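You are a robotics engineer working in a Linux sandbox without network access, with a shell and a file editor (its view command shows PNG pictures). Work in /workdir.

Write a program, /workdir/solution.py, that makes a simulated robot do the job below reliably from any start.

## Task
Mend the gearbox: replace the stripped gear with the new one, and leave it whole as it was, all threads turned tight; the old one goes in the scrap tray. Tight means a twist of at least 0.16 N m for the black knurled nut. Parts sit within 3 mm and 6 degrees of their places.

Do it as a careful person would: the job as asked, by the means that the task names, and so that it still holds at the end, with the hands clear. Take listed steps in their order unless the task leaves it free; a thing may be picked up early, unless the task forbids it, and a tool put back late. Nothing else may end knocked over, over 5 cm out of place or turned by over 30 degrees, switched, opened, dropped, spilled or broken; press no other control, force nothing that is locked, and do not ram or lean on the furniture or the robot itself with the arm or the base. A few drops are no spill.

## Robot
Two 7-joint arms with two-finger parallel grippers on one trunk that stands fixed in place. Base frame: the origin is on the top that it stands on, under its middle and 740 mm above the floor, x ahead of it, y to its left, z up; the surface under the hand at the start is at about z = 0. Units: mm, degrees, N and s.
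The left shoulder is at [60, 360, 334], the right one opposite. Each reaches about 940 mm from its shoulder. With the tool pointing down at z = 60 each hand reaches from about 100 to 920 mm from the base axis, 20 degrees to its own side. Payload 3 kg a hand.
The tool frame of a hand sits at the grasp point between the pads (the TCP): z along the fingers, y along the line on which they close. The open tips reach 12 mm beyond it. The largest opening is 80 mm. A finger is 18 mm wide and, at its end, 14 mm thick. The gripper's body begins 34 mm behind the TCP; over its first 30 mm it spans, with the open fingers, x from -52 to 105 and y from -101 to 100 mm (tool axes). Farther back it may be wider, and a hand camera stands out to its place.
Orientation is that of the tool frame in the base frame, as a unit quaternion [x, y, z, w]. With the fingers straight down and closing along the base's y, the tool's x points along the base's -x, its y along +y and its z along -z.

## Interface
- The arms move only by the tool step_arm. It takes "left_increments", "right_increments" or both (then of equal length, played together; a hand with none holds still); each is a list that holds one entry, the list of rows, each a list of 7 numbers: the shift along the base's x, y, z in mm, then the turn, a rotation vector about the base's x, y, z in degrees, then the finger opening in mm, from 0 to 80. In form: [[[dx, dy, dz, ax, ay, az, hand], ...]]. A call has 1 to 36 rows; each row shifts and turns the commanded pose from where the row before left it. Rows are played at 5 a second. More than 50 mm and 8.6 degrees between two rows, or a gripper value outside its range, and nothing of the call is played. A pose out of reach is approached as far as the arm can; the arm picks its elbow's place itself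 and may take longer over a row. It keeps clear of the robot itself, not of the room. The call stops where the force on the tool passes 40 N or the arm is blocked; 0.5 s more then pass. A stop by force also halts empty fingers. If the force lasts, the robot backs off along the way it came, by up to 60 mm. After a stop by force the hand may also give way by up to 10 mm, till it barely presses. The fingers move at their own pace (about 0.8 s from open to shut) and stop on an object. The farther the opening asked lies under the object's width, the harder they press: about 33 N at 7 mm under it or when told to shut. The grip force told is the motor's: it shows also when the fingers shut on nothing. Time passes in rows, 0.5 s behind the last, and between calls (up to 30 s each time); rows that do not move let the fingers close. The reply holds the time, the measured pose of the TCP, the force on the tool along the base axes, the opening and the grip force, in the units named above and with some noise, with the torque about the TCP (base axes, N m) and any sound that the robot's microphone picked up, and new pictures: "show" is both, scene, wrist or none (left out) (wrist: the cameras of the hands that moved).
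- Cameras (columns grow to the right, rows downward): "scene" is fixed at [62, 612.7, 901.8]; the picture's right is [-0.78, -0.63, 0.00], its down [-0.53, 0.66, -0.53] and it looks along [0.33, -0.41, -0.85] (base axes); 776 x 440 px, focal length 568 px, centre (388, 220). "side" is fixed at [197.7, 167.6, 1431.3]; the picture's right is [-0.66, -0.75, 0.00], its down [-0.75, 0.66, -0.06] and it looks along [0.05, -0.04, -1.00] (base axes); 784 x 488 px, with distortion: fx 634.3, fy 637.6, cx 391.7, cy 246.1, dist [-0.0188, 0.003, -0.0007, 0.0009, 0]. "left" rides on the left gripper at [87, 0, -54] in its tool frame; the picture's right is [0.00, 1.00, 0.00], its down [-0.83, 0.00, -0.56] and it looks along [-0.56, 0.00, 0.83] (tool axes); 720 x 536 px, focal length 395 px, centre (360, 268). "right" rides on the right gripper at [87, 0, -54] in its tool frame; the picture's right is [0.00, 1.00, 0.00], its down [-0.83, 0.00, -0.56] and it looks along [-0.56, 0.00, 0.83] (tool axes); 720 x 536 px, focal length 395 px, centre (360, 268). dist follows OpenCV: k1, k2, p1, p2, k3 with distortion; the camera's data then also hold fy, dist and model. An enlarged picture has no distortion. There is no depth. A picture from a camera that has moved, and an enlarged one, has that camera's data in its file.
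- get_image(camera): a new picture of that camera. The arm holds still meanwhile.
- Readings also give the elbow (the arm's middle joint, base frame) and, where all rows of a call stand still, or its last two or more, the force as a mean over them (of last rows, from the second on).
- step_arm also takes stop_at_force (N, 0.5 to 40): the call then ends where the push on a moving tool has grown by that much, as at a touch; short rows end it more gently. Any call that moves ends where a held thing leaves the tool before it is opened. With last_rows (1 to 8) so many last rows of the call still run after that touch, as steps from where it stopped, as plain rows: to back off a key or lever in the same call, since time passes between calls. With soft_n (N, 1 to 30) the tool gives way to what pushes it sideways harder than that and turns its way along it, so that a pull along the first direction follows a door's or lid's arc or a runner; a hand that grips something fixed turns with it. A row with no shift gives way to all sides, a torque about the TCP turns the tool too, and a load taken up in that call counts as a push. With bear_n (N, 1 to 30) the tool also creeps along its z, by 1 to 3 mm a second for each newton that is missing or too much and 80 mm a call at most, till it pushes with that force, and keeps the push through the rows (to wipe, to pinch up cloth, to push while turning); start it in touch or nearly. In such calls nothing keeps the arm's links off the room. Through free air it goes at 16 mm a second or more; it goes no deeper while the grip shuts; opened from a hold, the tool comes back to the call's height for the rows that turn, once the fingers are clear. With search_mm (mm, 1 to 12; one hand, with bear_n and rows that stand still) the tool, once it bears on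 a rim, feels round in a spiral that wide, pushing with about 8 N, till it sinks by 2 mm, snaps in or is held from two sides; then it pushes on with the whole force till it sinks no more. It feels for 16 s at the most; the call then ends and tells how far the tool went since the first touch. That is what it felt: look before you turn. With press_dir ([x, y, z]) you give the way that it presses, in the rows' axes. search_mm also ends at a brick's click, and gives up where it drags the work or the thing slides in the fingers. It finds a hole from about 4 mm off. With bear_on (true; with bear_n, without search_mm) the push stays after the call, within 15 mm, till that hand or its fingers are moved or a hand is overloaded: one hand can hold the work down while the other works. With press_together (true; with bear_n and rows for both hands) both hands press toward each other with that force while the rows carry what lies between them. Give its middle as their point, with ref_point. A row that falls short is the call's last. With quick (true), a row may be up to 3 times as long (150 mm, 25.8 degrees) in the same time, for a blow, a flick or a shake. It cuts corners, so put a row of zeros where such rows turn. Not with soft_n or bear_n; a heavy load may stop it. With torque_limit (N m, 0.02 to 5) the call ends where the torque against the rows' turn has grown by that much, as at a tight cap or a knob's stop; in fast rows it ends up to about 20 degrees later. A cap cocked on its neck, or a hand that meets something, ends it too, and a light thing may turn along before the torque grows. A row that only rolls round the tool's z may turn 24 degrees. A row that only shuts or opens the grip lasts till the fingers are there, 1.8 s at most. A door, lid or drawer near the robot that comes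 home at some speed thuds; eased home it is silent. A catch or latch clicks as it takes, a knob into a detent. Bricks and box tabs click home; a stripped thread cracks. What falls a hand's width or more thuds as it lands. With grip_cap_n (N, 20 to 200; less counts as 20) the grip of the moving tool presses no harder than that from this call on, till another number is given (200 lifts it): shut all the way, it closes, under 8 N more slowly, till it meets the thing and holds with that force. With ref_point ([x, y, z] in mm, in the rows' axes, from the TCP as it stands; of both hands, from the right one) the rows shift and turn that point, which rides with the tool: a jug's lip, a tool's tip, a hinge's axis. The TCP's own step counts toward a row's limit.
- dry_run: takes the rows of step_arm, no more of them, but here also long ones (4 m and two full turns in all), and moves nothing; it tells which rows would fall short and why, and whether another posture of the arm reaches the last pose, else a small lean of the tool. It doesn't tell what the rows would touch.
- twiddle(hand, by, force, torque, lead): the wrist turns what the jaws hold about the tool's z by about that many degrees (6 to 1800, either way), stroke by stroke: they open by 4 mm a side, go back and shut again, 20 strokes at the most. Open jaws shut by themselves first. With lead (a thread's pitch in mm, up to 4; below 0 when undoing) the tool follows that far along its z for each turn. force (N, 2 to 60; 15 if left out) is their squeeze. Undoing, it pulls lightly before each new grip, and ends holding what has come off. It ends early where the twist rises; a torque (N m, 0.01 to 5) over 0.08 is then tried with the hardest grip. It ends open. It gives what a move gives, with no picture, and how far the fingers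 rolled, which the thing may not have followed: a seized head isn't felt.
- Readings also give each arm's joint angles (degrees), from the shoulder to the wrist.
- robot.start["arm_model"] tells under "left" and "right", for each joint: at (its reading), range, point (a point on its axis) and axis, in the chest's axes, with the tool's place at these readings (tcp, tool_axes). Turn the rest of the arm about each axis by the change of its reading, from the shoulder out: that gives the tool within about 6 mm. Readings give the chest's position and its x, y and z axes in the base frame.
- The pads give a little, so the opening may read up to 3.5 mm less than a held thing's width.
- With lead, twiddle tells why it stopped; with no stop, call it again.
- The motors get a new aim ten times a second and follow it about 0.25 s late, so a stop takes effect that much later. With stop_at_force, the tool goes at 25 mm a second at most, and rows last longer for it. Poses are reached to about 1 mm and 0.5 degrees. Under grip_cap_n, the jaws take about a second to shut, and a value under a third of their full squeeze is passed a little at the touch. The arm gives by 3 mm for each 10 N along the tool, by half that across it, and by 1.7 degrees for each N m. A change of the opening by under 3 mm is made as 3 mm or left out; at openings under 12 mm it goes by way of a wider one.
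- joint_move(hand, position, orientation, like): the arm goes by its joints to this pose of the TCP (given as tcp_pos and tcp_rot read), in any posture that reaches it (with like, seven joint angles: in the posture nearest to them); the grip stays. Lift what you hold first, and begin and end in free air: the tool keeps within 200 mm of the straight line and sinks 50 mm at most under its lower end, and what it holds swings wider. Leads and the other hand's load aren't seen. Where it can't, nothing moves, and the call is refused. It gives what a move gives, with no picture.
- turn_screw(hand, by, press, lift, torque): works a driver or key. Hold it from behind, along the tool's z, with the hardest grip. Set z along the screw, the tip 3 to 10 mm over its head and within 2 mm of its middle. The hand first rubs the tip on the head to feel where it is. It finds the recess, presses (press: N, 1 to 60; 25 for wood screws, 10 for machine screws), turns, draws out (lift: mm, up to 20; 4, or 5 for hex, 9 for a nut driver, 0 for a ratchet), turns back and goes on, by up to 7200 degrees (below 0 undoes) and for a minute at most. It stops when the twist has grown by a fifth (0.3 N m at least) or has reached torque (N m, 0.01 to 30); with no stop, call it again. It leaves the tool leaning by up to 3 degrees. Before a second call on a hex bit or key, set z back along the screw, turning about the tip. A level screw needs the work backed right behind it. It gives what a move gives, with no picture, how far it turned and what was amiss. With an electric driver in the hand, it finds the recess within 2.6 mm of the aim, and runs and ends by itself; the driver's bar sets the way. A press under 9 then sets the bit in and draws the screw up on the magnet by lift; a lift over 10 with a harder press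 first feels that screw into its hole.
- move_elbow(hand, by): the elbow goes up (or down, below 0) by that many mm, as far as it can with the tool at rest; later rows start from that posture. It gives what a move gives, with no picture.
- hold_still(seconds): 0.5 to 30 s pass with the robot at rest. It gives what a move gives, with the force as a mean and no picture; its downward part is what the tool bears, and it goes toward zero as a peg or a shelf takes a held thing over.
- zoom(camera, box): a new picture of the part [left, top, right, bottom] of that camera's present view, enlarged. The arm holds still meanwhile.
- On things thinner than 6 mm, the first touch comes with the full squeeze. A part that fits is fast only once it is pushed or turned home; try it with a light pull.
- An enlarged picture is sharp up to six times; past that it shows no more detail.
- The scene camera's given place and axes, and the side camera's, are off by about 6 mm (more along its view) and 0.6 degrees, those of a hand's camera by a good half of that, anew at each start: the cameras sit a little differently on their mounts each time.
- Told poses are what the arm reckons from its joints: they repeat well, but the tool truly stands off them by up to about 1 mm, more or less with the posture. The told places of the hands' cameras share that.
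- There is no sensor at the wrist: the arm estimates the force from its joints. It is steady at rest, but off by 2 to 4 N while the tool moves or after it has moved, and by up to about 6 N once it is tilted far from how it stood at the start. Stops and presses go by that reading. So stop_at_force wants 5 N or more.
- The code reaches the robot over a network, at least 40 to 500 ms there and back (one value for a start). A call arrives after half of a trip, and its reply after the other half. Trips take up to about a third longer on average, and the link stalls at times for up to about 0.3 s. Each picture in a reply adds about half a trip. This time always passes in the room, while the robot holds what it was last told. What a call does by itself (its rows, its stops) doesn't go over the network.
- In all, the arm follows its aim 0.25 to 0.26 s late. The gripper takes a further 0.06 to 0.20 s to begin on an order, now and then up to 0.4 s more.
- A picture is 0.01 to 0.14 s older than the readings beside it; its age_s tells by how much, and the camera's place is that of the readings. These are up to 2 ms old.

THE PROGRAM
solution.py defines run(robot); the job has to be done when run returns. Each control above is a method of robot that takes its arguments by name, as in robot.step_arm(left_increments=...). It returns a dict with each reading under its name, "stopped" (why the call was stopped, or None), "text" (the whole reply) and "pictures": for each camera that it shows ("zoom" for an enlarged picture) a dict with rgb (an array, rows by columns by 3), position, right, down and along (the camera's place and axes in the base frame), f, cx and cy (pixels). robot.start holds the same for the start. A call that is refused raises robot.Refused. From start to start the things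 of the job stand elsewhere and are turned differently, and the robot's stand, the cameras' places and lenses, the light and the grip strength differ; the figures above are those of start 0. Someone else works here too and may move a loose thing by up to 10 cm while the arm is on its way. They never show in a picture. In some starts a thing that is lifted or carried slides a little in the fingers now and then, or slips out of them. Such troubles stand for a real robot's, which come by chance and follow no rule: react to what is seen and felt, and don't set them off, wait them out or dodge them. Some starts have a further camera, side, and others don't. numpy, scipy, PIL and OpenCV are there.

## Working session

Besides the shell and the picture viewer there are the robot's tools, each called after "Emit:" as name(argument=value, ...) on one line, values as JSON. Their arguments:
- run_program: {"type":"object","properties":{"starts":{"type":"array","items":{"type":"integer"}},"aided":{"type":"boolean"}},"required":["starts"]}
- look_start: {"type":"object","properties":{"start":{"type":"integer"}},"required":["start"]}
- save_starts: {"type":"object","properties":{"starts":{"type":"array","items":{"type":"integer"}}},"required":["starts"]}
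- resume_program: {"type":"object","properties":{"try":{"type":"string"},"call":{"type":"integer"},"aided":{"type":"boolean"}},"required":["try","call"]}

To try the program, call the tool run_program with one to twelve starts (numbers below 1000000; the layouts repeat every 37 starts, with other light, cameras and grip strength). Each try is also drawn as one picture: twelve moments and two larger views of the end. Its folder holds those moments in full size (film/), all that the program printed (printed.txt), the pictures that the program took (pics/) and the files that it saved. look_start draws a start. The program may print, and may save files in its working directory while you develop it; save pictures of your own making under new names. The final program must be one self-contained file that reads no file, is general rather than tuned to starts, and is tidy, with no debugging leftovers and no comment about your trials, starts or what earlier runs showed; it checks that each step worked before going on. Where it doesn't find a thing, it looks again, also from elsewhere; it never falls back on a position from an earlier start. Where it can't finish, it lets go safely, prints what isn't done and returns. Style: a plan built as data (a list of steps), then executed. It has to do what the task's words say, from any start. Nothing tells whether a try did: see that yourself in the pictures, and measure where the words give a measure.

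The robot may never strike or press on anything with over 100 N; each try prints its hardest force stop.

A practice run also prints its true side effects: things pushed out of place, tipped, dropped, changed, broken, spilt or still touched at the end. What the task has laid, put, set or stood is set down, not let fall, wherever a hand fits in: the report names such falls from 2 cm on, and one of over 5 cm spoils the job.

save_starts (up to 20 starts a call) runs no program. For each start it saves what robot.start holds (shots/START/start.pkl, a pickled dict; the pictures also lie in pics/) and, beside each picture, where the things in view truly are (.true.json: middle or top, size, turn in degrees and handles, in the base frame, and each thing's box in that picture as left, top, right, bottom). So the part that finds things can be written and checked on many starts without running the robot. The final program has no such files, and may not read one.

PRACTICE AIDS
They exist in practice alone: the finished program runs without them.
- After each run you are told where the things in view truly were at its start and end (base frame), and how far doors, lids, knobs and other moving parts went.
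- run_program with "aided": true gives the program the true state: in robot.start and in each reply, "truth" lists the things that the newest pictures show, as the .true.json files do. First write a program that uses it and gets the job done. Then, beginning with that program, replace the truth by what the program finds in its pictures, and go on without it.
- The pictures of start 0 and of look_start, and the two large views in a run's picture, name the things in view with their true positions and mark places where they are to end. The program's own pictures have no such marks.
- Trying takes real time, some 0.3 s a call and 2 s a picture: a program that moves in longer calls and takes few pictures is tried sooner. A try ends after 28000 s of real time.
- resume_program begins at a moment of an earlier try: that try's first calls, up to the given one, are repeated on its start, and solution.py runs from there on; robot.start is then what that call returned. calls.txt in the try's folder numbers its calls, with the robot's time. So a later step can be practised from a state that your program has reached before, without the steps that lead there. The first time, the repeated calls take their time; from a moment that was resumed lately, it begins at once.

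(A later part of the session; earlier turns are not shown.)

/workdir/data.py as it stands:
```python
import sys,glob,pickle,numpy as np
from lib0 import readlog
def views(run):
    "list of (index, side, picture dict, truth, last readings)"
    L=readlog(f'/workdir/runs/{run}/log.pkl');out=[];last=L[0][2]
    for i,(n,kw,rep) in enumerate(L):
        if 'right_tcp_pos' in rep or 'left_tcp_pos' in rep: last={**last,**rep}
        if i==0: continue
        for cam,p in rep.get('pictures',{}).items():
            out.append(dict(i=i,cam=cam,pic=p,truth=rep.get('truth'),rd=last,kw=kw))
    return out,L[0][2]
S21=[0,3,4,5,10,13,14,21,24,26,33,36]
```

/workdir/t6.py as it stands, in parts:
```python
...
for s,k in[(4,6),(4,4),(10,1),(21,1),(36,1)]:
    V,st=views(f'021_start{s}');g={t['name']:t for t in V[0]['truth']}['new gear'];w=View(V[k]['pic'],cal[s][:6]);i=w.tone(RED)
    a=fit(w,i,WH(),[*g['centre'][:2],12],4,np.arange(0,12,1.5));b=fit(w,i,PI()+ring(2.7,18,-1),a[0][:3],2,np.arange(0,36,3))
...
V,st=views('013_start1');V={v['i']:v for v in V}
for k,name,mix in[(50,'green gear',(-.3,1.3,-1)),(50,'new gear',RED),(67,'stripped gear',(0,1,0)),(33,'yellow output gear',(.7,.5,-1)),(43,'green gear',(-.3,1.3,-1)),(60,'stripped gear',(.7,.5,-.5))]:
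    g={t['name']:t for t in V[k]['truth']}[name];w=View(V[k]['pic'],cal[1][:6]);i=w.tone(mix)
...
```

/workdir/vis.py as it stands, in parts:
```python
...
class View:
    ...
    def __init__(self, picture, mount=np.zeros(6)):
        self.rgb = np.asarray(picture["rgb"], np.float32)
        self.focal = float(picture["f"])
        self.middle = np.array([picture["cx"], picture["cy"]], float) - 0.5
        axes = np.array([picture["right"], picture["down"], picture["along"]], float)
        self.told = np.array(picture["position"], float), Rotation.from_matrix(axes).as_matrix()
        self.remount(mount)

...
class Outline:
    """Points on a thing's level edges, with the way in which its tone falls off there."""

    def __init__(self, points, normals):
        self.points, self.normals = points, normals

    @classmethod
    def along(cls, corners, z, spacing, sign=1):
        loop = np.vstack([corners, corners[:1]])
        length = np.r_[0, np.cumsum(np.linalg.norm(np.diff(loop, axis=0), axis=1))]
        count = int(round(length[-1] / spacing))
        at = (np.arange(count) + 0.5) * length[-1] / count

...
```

```bash
cd /workdir && cat > p1_vision.py <<'E'
"""Mends the gearbox: takes it apart, swaps the stripped gear for the new one and puts it together again.

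Lengths are in mm and angles in degrees. A pose is x, y, z, yaw in the base frame.
"""
from dataclasses import dataclass

import cv2
import numpy as np
from scipy.optimize import least_squares
from scipy.spatial.transform import Rotation

UP = np.array([0.0, 0.0, 1.0])


# ---------------------------------------------------------------- geometry

def wrap(angle, period=360.0):
    return (angle + period / 2) % period - period / 2


def turned(points, yaw):
    c, s = np.cos(np.radians(yaw)), np.sin(np.radians(yaw))
    return np.asarray(points, float) @ np.array([[c, s, 0], [-s, c, 0], [0, 0, 1]])


def placed(points, pose):
    return turned(points, pose[3]) + pose[:3]


def compose(frame, pose):
    return np.r_[placed(pose[:3], frame), frame[3] + pose[3]]


def relative(frame, pose):
    return np.r_[turned(pose[:3] - frame[:3], -frame[3]), pose[3] - frame[3]]


def apart(a, b):
    return np.linalg.norm(np.asarray(a)[..., :2] - np.asarray(b)[..., :2], axis=-1)


def raised(point, z):
    return np.array([point[0], point[1], z], float)


@dataclass
class Block:
    """An upright box; `middle` may hold many places at once."""
    middle: np.ndarray
    yaw: float
    half: tuple
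    top: float = 0.0

    def gap(self, other):
        """The level distance between two blocks, below 0 where they overlap."""
        c, s = np.abs(turned([1, 0, 0], other.yaw - self.yaw)[:2])
        gaps = []
        for a, b in (self, other), (other, self):
            offset = np.abs(turned(b.middle - a.middle, -a.yaw))
            gaps.append(offset[..., 0] - a.half[0] - c * b.half[0] - s * b.half[1])
            gaps.append(offset[..., 1] - a.half[1] - s * b.half[0] - c * b.half[1])
        return np.max(gaps, axis=0)


@dataclass
class Outline:
    """Points on a thing's level edges, with the way in which its tone falls off there.

    Where an edge faces the camera, the one that shows lies `drop` lower.
    """
    points: np.ndarray
    normals: np.ndarray
    drop: np.ndarray

    def __add__(self, other):
        return Outline(*(np.concatenate(pair) for pair in zip(vars(self).values(), vars(other).values())))

    def only(self, keep):
        return Outline(self.points[keep], self.normals[keep], self.drop[keep])

    def seen(self, eye, pose):
        points, normals = placed(self.points, pose), turned(self.normals, pose[3])
        facing = np.sum((eye - points) * normals, axis=1) > 0
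        return points - np.outer(facing * self.drop, UP), normals


def loop(corners, z, spacing, drop=0.0, hole=False):
    corners = np.vstack([corners, corners[:1]])
    length = np.r_[0, np.cumsum(np.linalg.norm(np.diff(corners, axis=0), axis=1))]
    count = int(round(length[-1] / spacing))
    at = (np.arange(count) + 0.5) * length[-1] / count

    def walk(way):
        return np.stack([np.interp(way % length[-1], length, corners[:, k]) for k in (0, 1)], -1)

    ahead = walk(at + 0.1) - walk(at - 0.1)
    ahead /= np.linalg.norm(ahead, axis=1, keepdims=True) * (-1 if hole else 1)
    return Outline(np.c_[walk(at), np.full(count, float(z))], np.c_[ahead[:, 1], -ahead[:, 0], np.zeros(count)],
                   np.full(count, float(drop)))


def on_circle(angles, radius):
    return np.c_[radius * np.cos(np.radians(angles)), radius * np.sin(np.radians(angles))]


def ring(radius, z, spacing=0.7, x=0.0, **options):
    return loop(on_circle(np.arange(0, 360, 3), radius) + [x, 0], z, spacing, **options)


def rectangle(half, z, spacing, rounding=0.1, **options):
    signs = [(1, 1), (-1, 1), (-1, -1), (1, -1)]
    arcs = [on_circle(90 * k + np.arange(0, 91, 10), rounding) + (np.array(half) - rounding) * sign
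            for k, sign in enumerate(signs)]
    return loop(np.vstack(arcs), z, spacing, **options)


def toothed(count, flank, z, phase=0.0, **options):
    """`flank` lists one side of a tooth from tip to root as (share of the pitch, radius)."""
    tooth = [(-share, radius) for share, radius in flank[::-1]] + list(flank)
    angles, radii = np.array([((k + share) * 360 / count, r) for k in range(count) for share, r in tooth]).T
    return loop(on_circle(angles + phase, radii), z, 0.7, **options)


# ---------------------------------------------------------------- the kit

BOARD_HALF, BOARD_TOP = (370.0, 140.0), 12.0
PLATE_HALF, PLATE_TOP = (100.0, 55.0), 73.0
TRAY_HALF, TRAY_FLOOR, TRAY_TOP = (55.0, 55.0), 16.0, 37.0
COVER_HALF = (97.0, 23.0)
SHAFT_TOP, STUD_TOP, HUB_TOP, GEARBOX_TOP = 120.3, 133.0, 134.0, 140.0
THREAD_PITCH, THREAD_LENGTH = 1.0, 6.3

RED, GREENISH, YELLOWISH, REDDISH = (1.0, 0.0, 0.0), (-0.3, 1.3, -1.0), (0.7, 0.5, -1.0), (1.0, -1.0, 0.0)
LIGHT, DARK = (0.33, 0.33, 0.33), (-0.33, -0.33, -0.33)

BOARD = rectangle(BOARD_HALF, BOARD_TOP, 4.0)
PLATE = rectangle(PLATE_HALF, PLATE_TOP, 2.0, drop=1.5)
TRAY = rectangle(TRAY_HALF, TRAY_TOP, 2.0, rounding=8.0)
WHEEL = toothed(30, [(0.12, 24.0), (0.25, 22.5), (0.36, 20.6)], 8, phase=6.0)
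PINION = toothed(10, [(0.10, 9.0), (0.22, 7.5), (0.30, 5.6)], 18) + ring(2.7, 18, hole=True)
HUB = ring(8.0, 30) + ring(2.7, 30, hole=True)
COVER_RIM = rectangle(COVER_HALF, 8, 2.0, rounding=8.0, drop=8.0)


@dataclass(frozen=True)
class Hold:
    """How the fingers take a thing: the TCP's height over its foot, its width there, their opening before."""
    height: float
    width: float
    opening: float


@dataclass(frozen=True, eq=False)
class Shape:
    outline: Outline
    rough: Outline
    half: tuple
    height: float
    period: float
    hold: Hold
    leaning_hold: Hold
    hold_phase: float = 0.0


STEP_GEAR = Shape(WHEEL + PINION, ring(22.5, 8, 2.0), (24.0, 24.0), 18.0, 36.0,
                  Hold(13.0, 47.0, 62.0), Hold(21.0, 17.0, 34.0))
OUTPUT_GEAR = Shape(WHEEL + HUB, ring(22.5, 8, 2.0), (24.0, 24.0), 30.0, 12.0,
                    Hold(27.0, 15.5, 34.0), Hold(25.0, 15.5, 34.0))
LID = Shape(COVER_RIM + ring(8.6, 8, 0.5, x=45.0, drop=8.0, hole=True), COVER_RIM, COVER_HALF, 8.0, 360.0,
            Hold(12.8, 45.5, 62.0), Hold(12.8, 45.5, 62.0))
NUT = Shape(toothed(12, [(0.08, 13.5), (0.3, 12.75), (0.49, 12.5)], 16, drop=16.0) + ring(3.4, 16),
            ring(13.0, 16, 2.0, drop=16.0), (13.5, 13.5), 16.0, 30.0,
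            Hold(16.0, 26.0, 40.0), Hold(13.0, 26.0, 40.0), hold_phase=15.0)


@dataclass(frozen=True, eq=False)
class Part:
    """A part, its foot's place along and up the gearbox, and the top of the pin that it goes on."""
    name: str
    shape: Shape
    mix: tuple
    seat_x: float
    seat_z: float
    pin_top: float


OLD_GEAR = Part("stripped gear", STEP_GEAR, (0.5, 1.0, -0.5), -15.0, 85.0, SHAFT_TOP)
NEW_GEAR = Part("new gear", STEP_GEAR, RED, -15.0, 85.0, SHAFT_TOP)
GREEN_GEAR = Part("green gear", STEP_GEAR, GREENISH, 15.0, 94.0, SHAFT_TOP)
YELLOW_GEAR = Part("yellow gear", OUTPUT_GEAR, YELLOWISH, 45.0, 104.0, SHAFT_TOP)
COVER = Part("cover", LID, RED, 0.0, 116.0, HUB_TOP)
MOTOR_NUT = Part("nut at the motor's end", NUT, DARK, -83.0, 124.0, STUD_TOP)
OUTPUT_NUT = Part("nut at the output end", NUT, DARK, 83.0, 124.0, STUD_TOP)


# ---------------------------------------------------------------- seeing

class View:
    """A picture and its camera, whose told place is corrected by `mount` (a shift and a turn)."""

    def __init__(self, picture, mount):
        self.rgb = np.asarray(picture["rgb"], np.float32)
        self.focal = float(picture["f"])
        self.middle = np.array([picture["cx"], picture["cy"]], float) - 0.5
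        axes = np.array([picture["right"], picture["down"], picture["along"]], float)
        self.told = np.array(picture["position"], float), Rotation.from_matrix(axes).as_matrix()
        self.remount(mount)

    def remount(self, mount):
        eye, axes = self.told
        self.eye = eye + mount[:3] @ axes
        self.axes = Rotation.from_rotvec(mount[3:], degrees=True).as_matrix().T @ axes

    def project(self, points):
        q = (points - self.eye) @ self.axes.T
        return self.focal * q[..., :2] / np.maximum(q[..., 2:], 1.0) + self.middle

    def shows(self, pixels, margin=2):
        height, width = self.rgb.shape[:2]
        return np.all((pixels >= margin) & (pixels <= [width - 1 - margin, height - 1 - margin]), axis=-1)

    def tone(self, mix=None):
        """Red, green and blue, or one mix of them, on a scale that shade changes little."""
        soft = cv2.GaussianBlur(self.rgb, (0, 0), 0.7)
        return np.arcsinh((soft if mix is None else soft @ np.float32(mix)) / 40.0)

    def blueness(self):
        soft = np.log(cv2.GaussianBlur(self.rgb, (0, 0), 1.0) + 10.0)
        return 2.5 * (soft[..., 2] - soft[..., 0])

    @staticmethod
    def sample(image, pixels):
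        pixels = np.float32(pixels)
        return cv2.remap(image, pixels[..., 0], pixels[..., 1], cv2.INTER_LINEAR, borderMode=cv2.BORDER_REPLICATE)


def level_grid(centre, cells, step):
    xs, ys = (np.arange(-n, n + 1) * step for n in cells)
    return np.stack([*np.meshgrid(xs, ys), np.zeros((len(ys), len(xs)))], -1) + centre


def doubled(vectors):
    """Directions at twice their angle, so that opposite ones agree."""
    x, y = vectors[..., 0], vectors[..., 1]
    return np.stack([x * x - y * y, 2 * x * y], -1)


def edge_field(view, image, grid):
    """The edges that the picture shows on a level plane; those of a colour picture have no sign."""
    pixels = view.project(grid)
    flat = cv2.GaussianBlur(view.sample(image, pixels), (0, 0), 0.8)
    fall, soft = -np.stack(np.gradient(flat, axis=(1, 0)), -1), 0.05
    if image.ndim == 3:
        fall, soft = doubled(fall).sum(axis=2), 0.001
    return np.float32(fall * view.shows(pixels)[..., None] / (np.linalg.norm(fall, axis=-1, keepdims=True) + soft))


def search(view, image, outline, centre, span, yaws, step, allowed=None):
    """The score and pose at which the outline lies best on the picture's edges, within `span` of `centre`."""
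    half = int(np.ceil(np.hypot(*outline.points[:, :2].T).max() / step)) + 1
    cells = np.ceil(np.broadcast_to(span, 2) / step).astype(int)
    places = level_grid(centre[:3], cells, step)
    barred = 0.0 if allowed is None else 2.0 * ~allowed(places)
    fields, best = {}, (-np.inf, None)
    for yaw in yaws:
        points, normals = outline.seen(view.eye, np.r_[centre[:3], yaw])
        spots = np.rint((points - centre[:3])[:, :2] / step).astype(int) + half
        marks = (doubled(normals) if image.ndim == 3 else normals[:, :2]) / len(points)
        score = -barred
        for z in np.unique(points[:, 2]):
            if z not in fields:
                fields[z] = edge_field(view, image, level_grid(raised(centre, z), cells + half, step))
            on = points[:, 2] == z
            stamp = np.zeros((2 * half + 1, 2 * half + 1, 2), np.float32)
            np.add.at(stamp, (spots[on, 1], spots[on, 0]), marks[on])
            score = score + cv2.matchTemplate(fields[z], stamp, cv2.TM_CCORR)
        peak = np.unravel_index(np.argmax(score), score.shape)
        if score[peak] > best[0]:
            best = float(score[peak]), np.r_[places[peak], yaw]
    return best


def match_edges(view, image, points, normals, reach):
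    """For each point the steepest fall of the tone within `reach` pixels across its edge."""
    pixels = view.project(points)
    tangent = view.project(points + 0.1 * np.cross(UP, normals)) - pixels
    across = tangent[:, ::-1] * [1, -1] / (np.linalg.norm(tangent, axis=1, keepdims=True) + 1e-9)
    across *= np.sign(np.sum(across * (view.project(points + 0.1 * normals) - pixels), axis=1))[:, None]
    offsets = np.arange(-reach - 1, reach + 1.01, 0.5)
    profile = view.sample(image, pixels[:, None] + offsets[None, :, None] * across[:, None])
    fall, offsets = profile[:, :-2] - profile[:, 2:], offsets[1:-1]
    if image.ndim == 3:
        fall = np.linalg.norm(fall, axis=2)
    peak = np.argmax(fall, axis=1)
    inner = np.clip(peak, 1, len(offsets) - 2)
    a, b, c = (fall[np.arange(len(peak)), inner + k] for k in (-1, 0, 1))
    shift = offsets[inner] + 0.25 * np.clip((c - a) / np.maximum(2 * b - a - c, 1e-6), -1, 1)
    return pixels + shift[:, None] * across, across, (peak == inner) & (b > 0.03) & view.shows(pixels, reach + 1)


def fit_edges(edges_at, start, doubt, reaches):
    """Refines `start` till edges_at(values), a list of (view, image, points, normals), suits the pictures.

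    `doubt` tells how far each value may be off. Returns the values and which points lie on an edge.
    """
    start, doubt = np.array(start, float), np.array(doubt, float)
    change = np.zeros(len(start))
    for reach in reaches:
        found = [match_edges(*edges, reach) for edges in edges_at(start + change * doubt)]
        good = np.concatenate([matched for _, _, matched in found])

        def misses(trial):
            return np.concatenate([np.sum((view.project(points) - pixels) * across, axis=1) for
                                   (view, _, points, _), (pixels, across, _) in zip(edges_at(start + trial * doubt), found)])

        def cost(trial):
            miss = misses(trial)[good] / (0.25 * reach)
            return np.r_[0.25 * reach * np.sign(miss) * np.sqrt(np.log1p(miss ** 2)), trial]

        change = least_squares(cost, change, max_nfev=15).x
    return start + change * doubt, good & (np.abs(misses(change)) < 1.0)


def refine(view, image, outline, pose, doubt, reaches):
    return fit_edges(lambda trial: [(view, image, *outline.seen(view.eye, trial))], pose, doubt, reaches)


def open_rim(view, gearbox):
    """The part of the plate's rim that the cover and the gears can't hide."""
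    points = placed(PLATE.points, gearbox)
    crossing = points + (view.eye - points) * (SHAFT_TOP - PLATE_TOP) / (view.eye[2] - PLATE_TOP)
    offset = np.abs(turned(crossing - gearbox[:3], -gearbox[3]))
    return PLATE.only((offset[:, 0] > COVER_HALF[0] + 7) | (offset[:, 1] > COVER_HALF[1] + 8))


def sight_gearbox(view, near, span, swing, heights=(0.0,)):
    """The gearbox's pose within `span` and `swing` of `near`, or None."""
    image = view.tone(RED)
    yaws = near[3] + np.arange(-swing, swing + 0.1, 1.0)
    _, pose = max((search(view, image, PLATE, raised(near, z), span, yaws, 1.5) for z in heights),
                  key=lambda result: result[0])
    rim = open_rim(view, pose)
    pose, matched = refine(view, image, rim, pose, [3, 3, 3 if len(heights) > 1 else 0, 2], [5, 3, 2])
    ends = np.abs(rim.normals[:, 0]) > 0.5
    return pose if np.sum(matched & ends) >= 20 and np.sum(matched & ~ends) >= 50 else None


def fit_mount(views, poses):
    """The camera's mount and the gearbox's pose that explain several views of the assembled gearbox."""
    corners = PLATE.points[::20]
    pixels = [view.project(placed(corners, pose)) for view, pose in zip(views, poses)]
    doubt = np.array([6, 6, 9, 1, 1, 1, 20, 20, 0, 5.0])
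    start = np.r_[np.zeros(6), poses[0][:2], 0.0, poses[0][3]]

    def corner_misses(trial):
        values = start + trial * doubt
        for view in views:
            view.remount(values[:6])
        return np.r_[np.ravel([view.project(placed(corners, values[6:])) - at for view, at in zip(views, pixels)]), trial]

    start = start + least_squares(corner_misses, np.zeros(10), loss="soft_l1").x * doubt
    rims = [open_rim(view, start[6:]) for view in views]
    images = [(view.tone(RED), view.tone(YELLOWISH)) for view in views]

    def edges_at(values):
        edges = []
        for view, rim, (red, yellow) in zip(views, rims, images):
            view.remount(values[:6])
            edges.append((view, red, *rim.seen(view.eye, values[6:])))
            edges.append((view, yellow, *HUB.seen(view.eye, seat_of(YELLOW_GEAR, values[6:]))))
        return edges

    values, matched = fit_edges(edges_at, start, doubt, [5, 3, 2, 2])
    return values[:6], values[6:], np.mean(matched)


def seat_of(part, gearbox, rise=0.0):
    return compose(gearbox, np.array([part.seat_x, 0.0, part.seat_z + rise, 0.0]))


def glimpse(view, part, centre, span, allowed=None):
    """The score and pose of what looks most like the part, by its rough outline."""
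    yaws = np.arange(0, 180, 2.0) if part is COVER else [0.0]
    return search(view, view.tone(part.mix), part.shape.rough, centre, span, yaws, 2.0, allowed)


def sight(view, part, near, span=5.0):
    """The score and exact pose of a part that lies within `span` of `near`."""
    shape, image = part.shape, view.tone(part.mix)
    turns = [-2, -1, 0, 1, 2, 178, 179, 180, 181, 182] if part is COVER else np.arange(0, shape.period, 1.5)
    score, pose = search(view, image, shape.outline, near, span, near[3] + np.array(turns), 0.7)
    return score, refine(view, image, shape.outline, pose, [1, 1, 0, 2], [2, 1.5])[0]


def sight_held(view, part, near):
    """As sight, for a part in the shade of the hand, whose edges may fall either way."""
    shape, image = part.shape, view.tone()
    turns = [0.0] if part is COVER else np.arange(-7.5, 7.6, 1.5)
    score, pose = search(view, image, shape.outline, near, 6.0, near[3] + np.array(turns), 0.5)
    return score, refine(view, image, shape.outline, pose, [1, 1, 0, 2], [2, 1.5])[0]
E
cat > t7.py <<'E'
from data import *
from p1_vision import *
import time
np.set_printoptions(precision=2,suppress=True,linewidth=200)
cal=pickle.load(open('v/cal.pkl','rb'));Z6=np.zeros(6)
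for s in S21:
    V,st=views(f'021_start{s}');T={t['name']:t for t in V[0]['truth']};g=T['gearbox frame'];pp=np.array([g['centre'][0]+3,g['centre'][1]-3,0,g['yaw']+1])
    t=time.time();W=[View(V[k]['pic'],Z6) for k in(1,2,3,5,6) if k<len(V)]
    P=[sight_gearbox(w,pp,16,3,np.arange(-12,13,4.)) for w in W]
    ok=[p is not None for p in P]
    m,p,q=fit_mount([w for w,o in zip(W,ok) if o],[p for p in P if p is not None])
    o=[]
    for v in V[5:]:
        r=sight_gearbox(View(v['pic'],m),p+[3,3,0,1],8,3);o.append(None if r is None else relative(p,r)[[0,1,3]].round(1))
    print(s,sum(ok),len(ok),np.r_[m,p[[0,1,3]]]-cal[s],'%.2f'%q,*o,'%.1fs'%(time.time()-t))
    v=View(V[0]['pic'],Z6)
    sb,pb=search(v,v.blueness(),BOARD,np.array([330,50,0.]),(100,200),np.arange(-102,-77,1.5),4)
    B=Block(pb[:3],pb[3],BOARD_HALF);on=lambda P:B.gap(Block(P,0,(0,0)))<0
    stt,pt=search(v,v.tone(REDDISH),TRAY,pb[:3],(160,400),np.arange(0,90,3),2.5,on)
    G=Block(p[:3],p[3],PLATE_HALF)
    sn,pn=glimpse(v,NEW_GEAR,raised(pb,12),(160,400),lambda P:on(P)&(G.gap(Block(P,0,(0,0)))>20))
    s2,_=glimpse(v,NEW_GEAR,raised(pb,12),(160,400),lambda P:on(P)&(G.gap(Block(P,0,(0,0)))>20)&(apart(P,pn)>30))
    tr=T.get('scrap tray') or T['scrap']
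    print('      board %.2f tray %.2f'%(sb,stt),pt[:2]-(tr.get('centre') or tr['top'])[:2],wrap(pt[3]-tr['yaw'],90),'gear %.2f next %.2f'%(sn,s2),pn[:2]-T['new gear']['centre'][:2])
E
python3 t7.py
```

```text
0 5 5 [ 0.24 -0.13  0.17 -0.07 -0.13  0.27  0.17  0.17 -0.29] 0.89 [ 0.1 -0.2  0. ] [-0.1  0.1  0. ] [ 0.4 -0.6 -0. ] [0.2 0.  0. ] 1.8s
      board 0.42 tray 0.86 [-1.   2.5] 0.0 gear 0.84 next 0.33 [-6.  3.]
3 5 5 [ 0.09 -0.03  0.1  -0.   -0.04  0.07  0.07  0.12 -0.08] 0.90 [ 0.   0.1 -0. ] [-0.5 -0.   0. ] [ 0.3 -0.3 -0. ] [ 0.4 -0.   0. ] 1.8s
      board 0.49 tray 0.81 [-3.  -0.5] 0.0 gear 0.85 next 0.33 [-4.  0.]
4 5 5 [ 0.07  0.06  0.1   0.02 -0.04  0.07  0.06  0.04 -0.08] 0.91 [0.3 0.  0. ] [-0.4  0.  -0. ] [ 0.3 -0.2 -0. ] [0.2 0.1 0. ] 1.8s
      board 0.33 tray 0.83 [-7.   5.5] 0.0 gear 0.77 next 0.32 [-4.  3.]
5 4 4 [-0.15 -0.63 -0.2  -0.21  0.07 -0.11 -0.06 -0.11  0.13] 0.86 [-0.5 -0.  -0.1] 1.5s
      board 0.28 tray 0.85 [-2.   3.5] -1.0 gear 0.86 next 0.32 [-2.  2.]
10 5 5 [ 0.06  0.03  0.13 -0.03  0.04 -0.15 -0.22  0.15  0.14] 0.81 [-0.1  0.2  0. ] [0.1 0.1 0. ] [ 0.5  0.4 -0.1] [-0.1  0.1  0. ] 1.9s
      board 0.31 tray 0.87 [-6.5  2.5] -1.0 gear 0.85 next 0.33 [-4. -4.]
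13 5 5 [-0.16 -0.05 -0.17 -0.03  0.04  0.05 -0.08 -0.03 -0.07] 0.83 [-0.1 -0.2 -0. ] [0.4 0.1 0. ] [-0.1  0.1  0.1] [-0.3  0.3  0.1] 1.9s
      board 0.33 tray 0.83 [ 0.  -0.5] 2.0 gear 0.86 next 0.35 [-2. -3.]
14 5 5 [ 0.05  0.09 -0.04  0.03 -0.01  0.04 -0.03  0.05 -0.07] 0.87 [-0.1 -0.1  0. ] [0.6 0.  0. ] [0.1 0.  0.1] [-0.   0.2  0. ] 1.9s
      board 0.38 tray 0.89 [-6.5  6.5] 0.0 gear 0.85 next 0.33 [-3. -3.]
21 5 5 [-0.47 -0.16  0.03 -0.07  0.18 -0.28 -0.35  0.06  0.35] 0.90 [0.  0.1 0. ] [-0.3 -0.   0. ] [ 0.1  0.7 -0.1] [ 0.1  0.1 -0. ] 1.9s
      board 0.32 tray 0.86 [ 9.  -2.5] 1.0 gear 0.85 next 0.43 [10. -9.]
24 5 5 [ 0.   -0.03 -0.04  0.01  0.02 -0.06  0.06 -0.07  0.02] 0.88 [-0.2  0.  -0. ] [ 0.5 -0.   0. ] [ 0.1 -0.3  0.1] [-0.3 -0.1  0. ] 1.7s
      board 0.48 tray 0.83 [-3.   1.5] 0.0 gear 0.82 next 0.33 [-1.  1.]
26 5 5 [-0.15  0.18  0.07  0.07  0.07 -0.18  0.09  0.07  0.19] 0.87 [ 0.1 -0.1 -0. ] [ 0.2  0.  -0. ] [ 0.  -0.4  0.1] [ 0.1 -0.1  0. ] 1.7s
      board 0.34 tray 0.84 [-5.  13.5] 1.0 gear 0.86 next 0.34 [2. 3.]
33 4 4 [ 0.05  0.1  -0.08  0.02 -0.02  0.03 -0.03  0.03 -0.05] 0.85 [0.4 0.  0. ] 1.2s
      board 0.33 tray 0.86 [ 1.  13.5] 0.0 gear 0.83 next 0.38 [6. 7.]
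36 5 5 [-0.42  0.18  0.06  0.03  0.16 -0.23 -0.19  0.11  0.29] 0.85 [-0.1 -0.   0.1] [-0.1  0.   0. ] [ 0.5  0.5 -0. ] [ 0.1 -0.1  0.1] 1.7s
      board 0.34 tray 0.85 [2.  4.5] -2.0 gear 0.85 next 0.29 [ 5. -1.]
```

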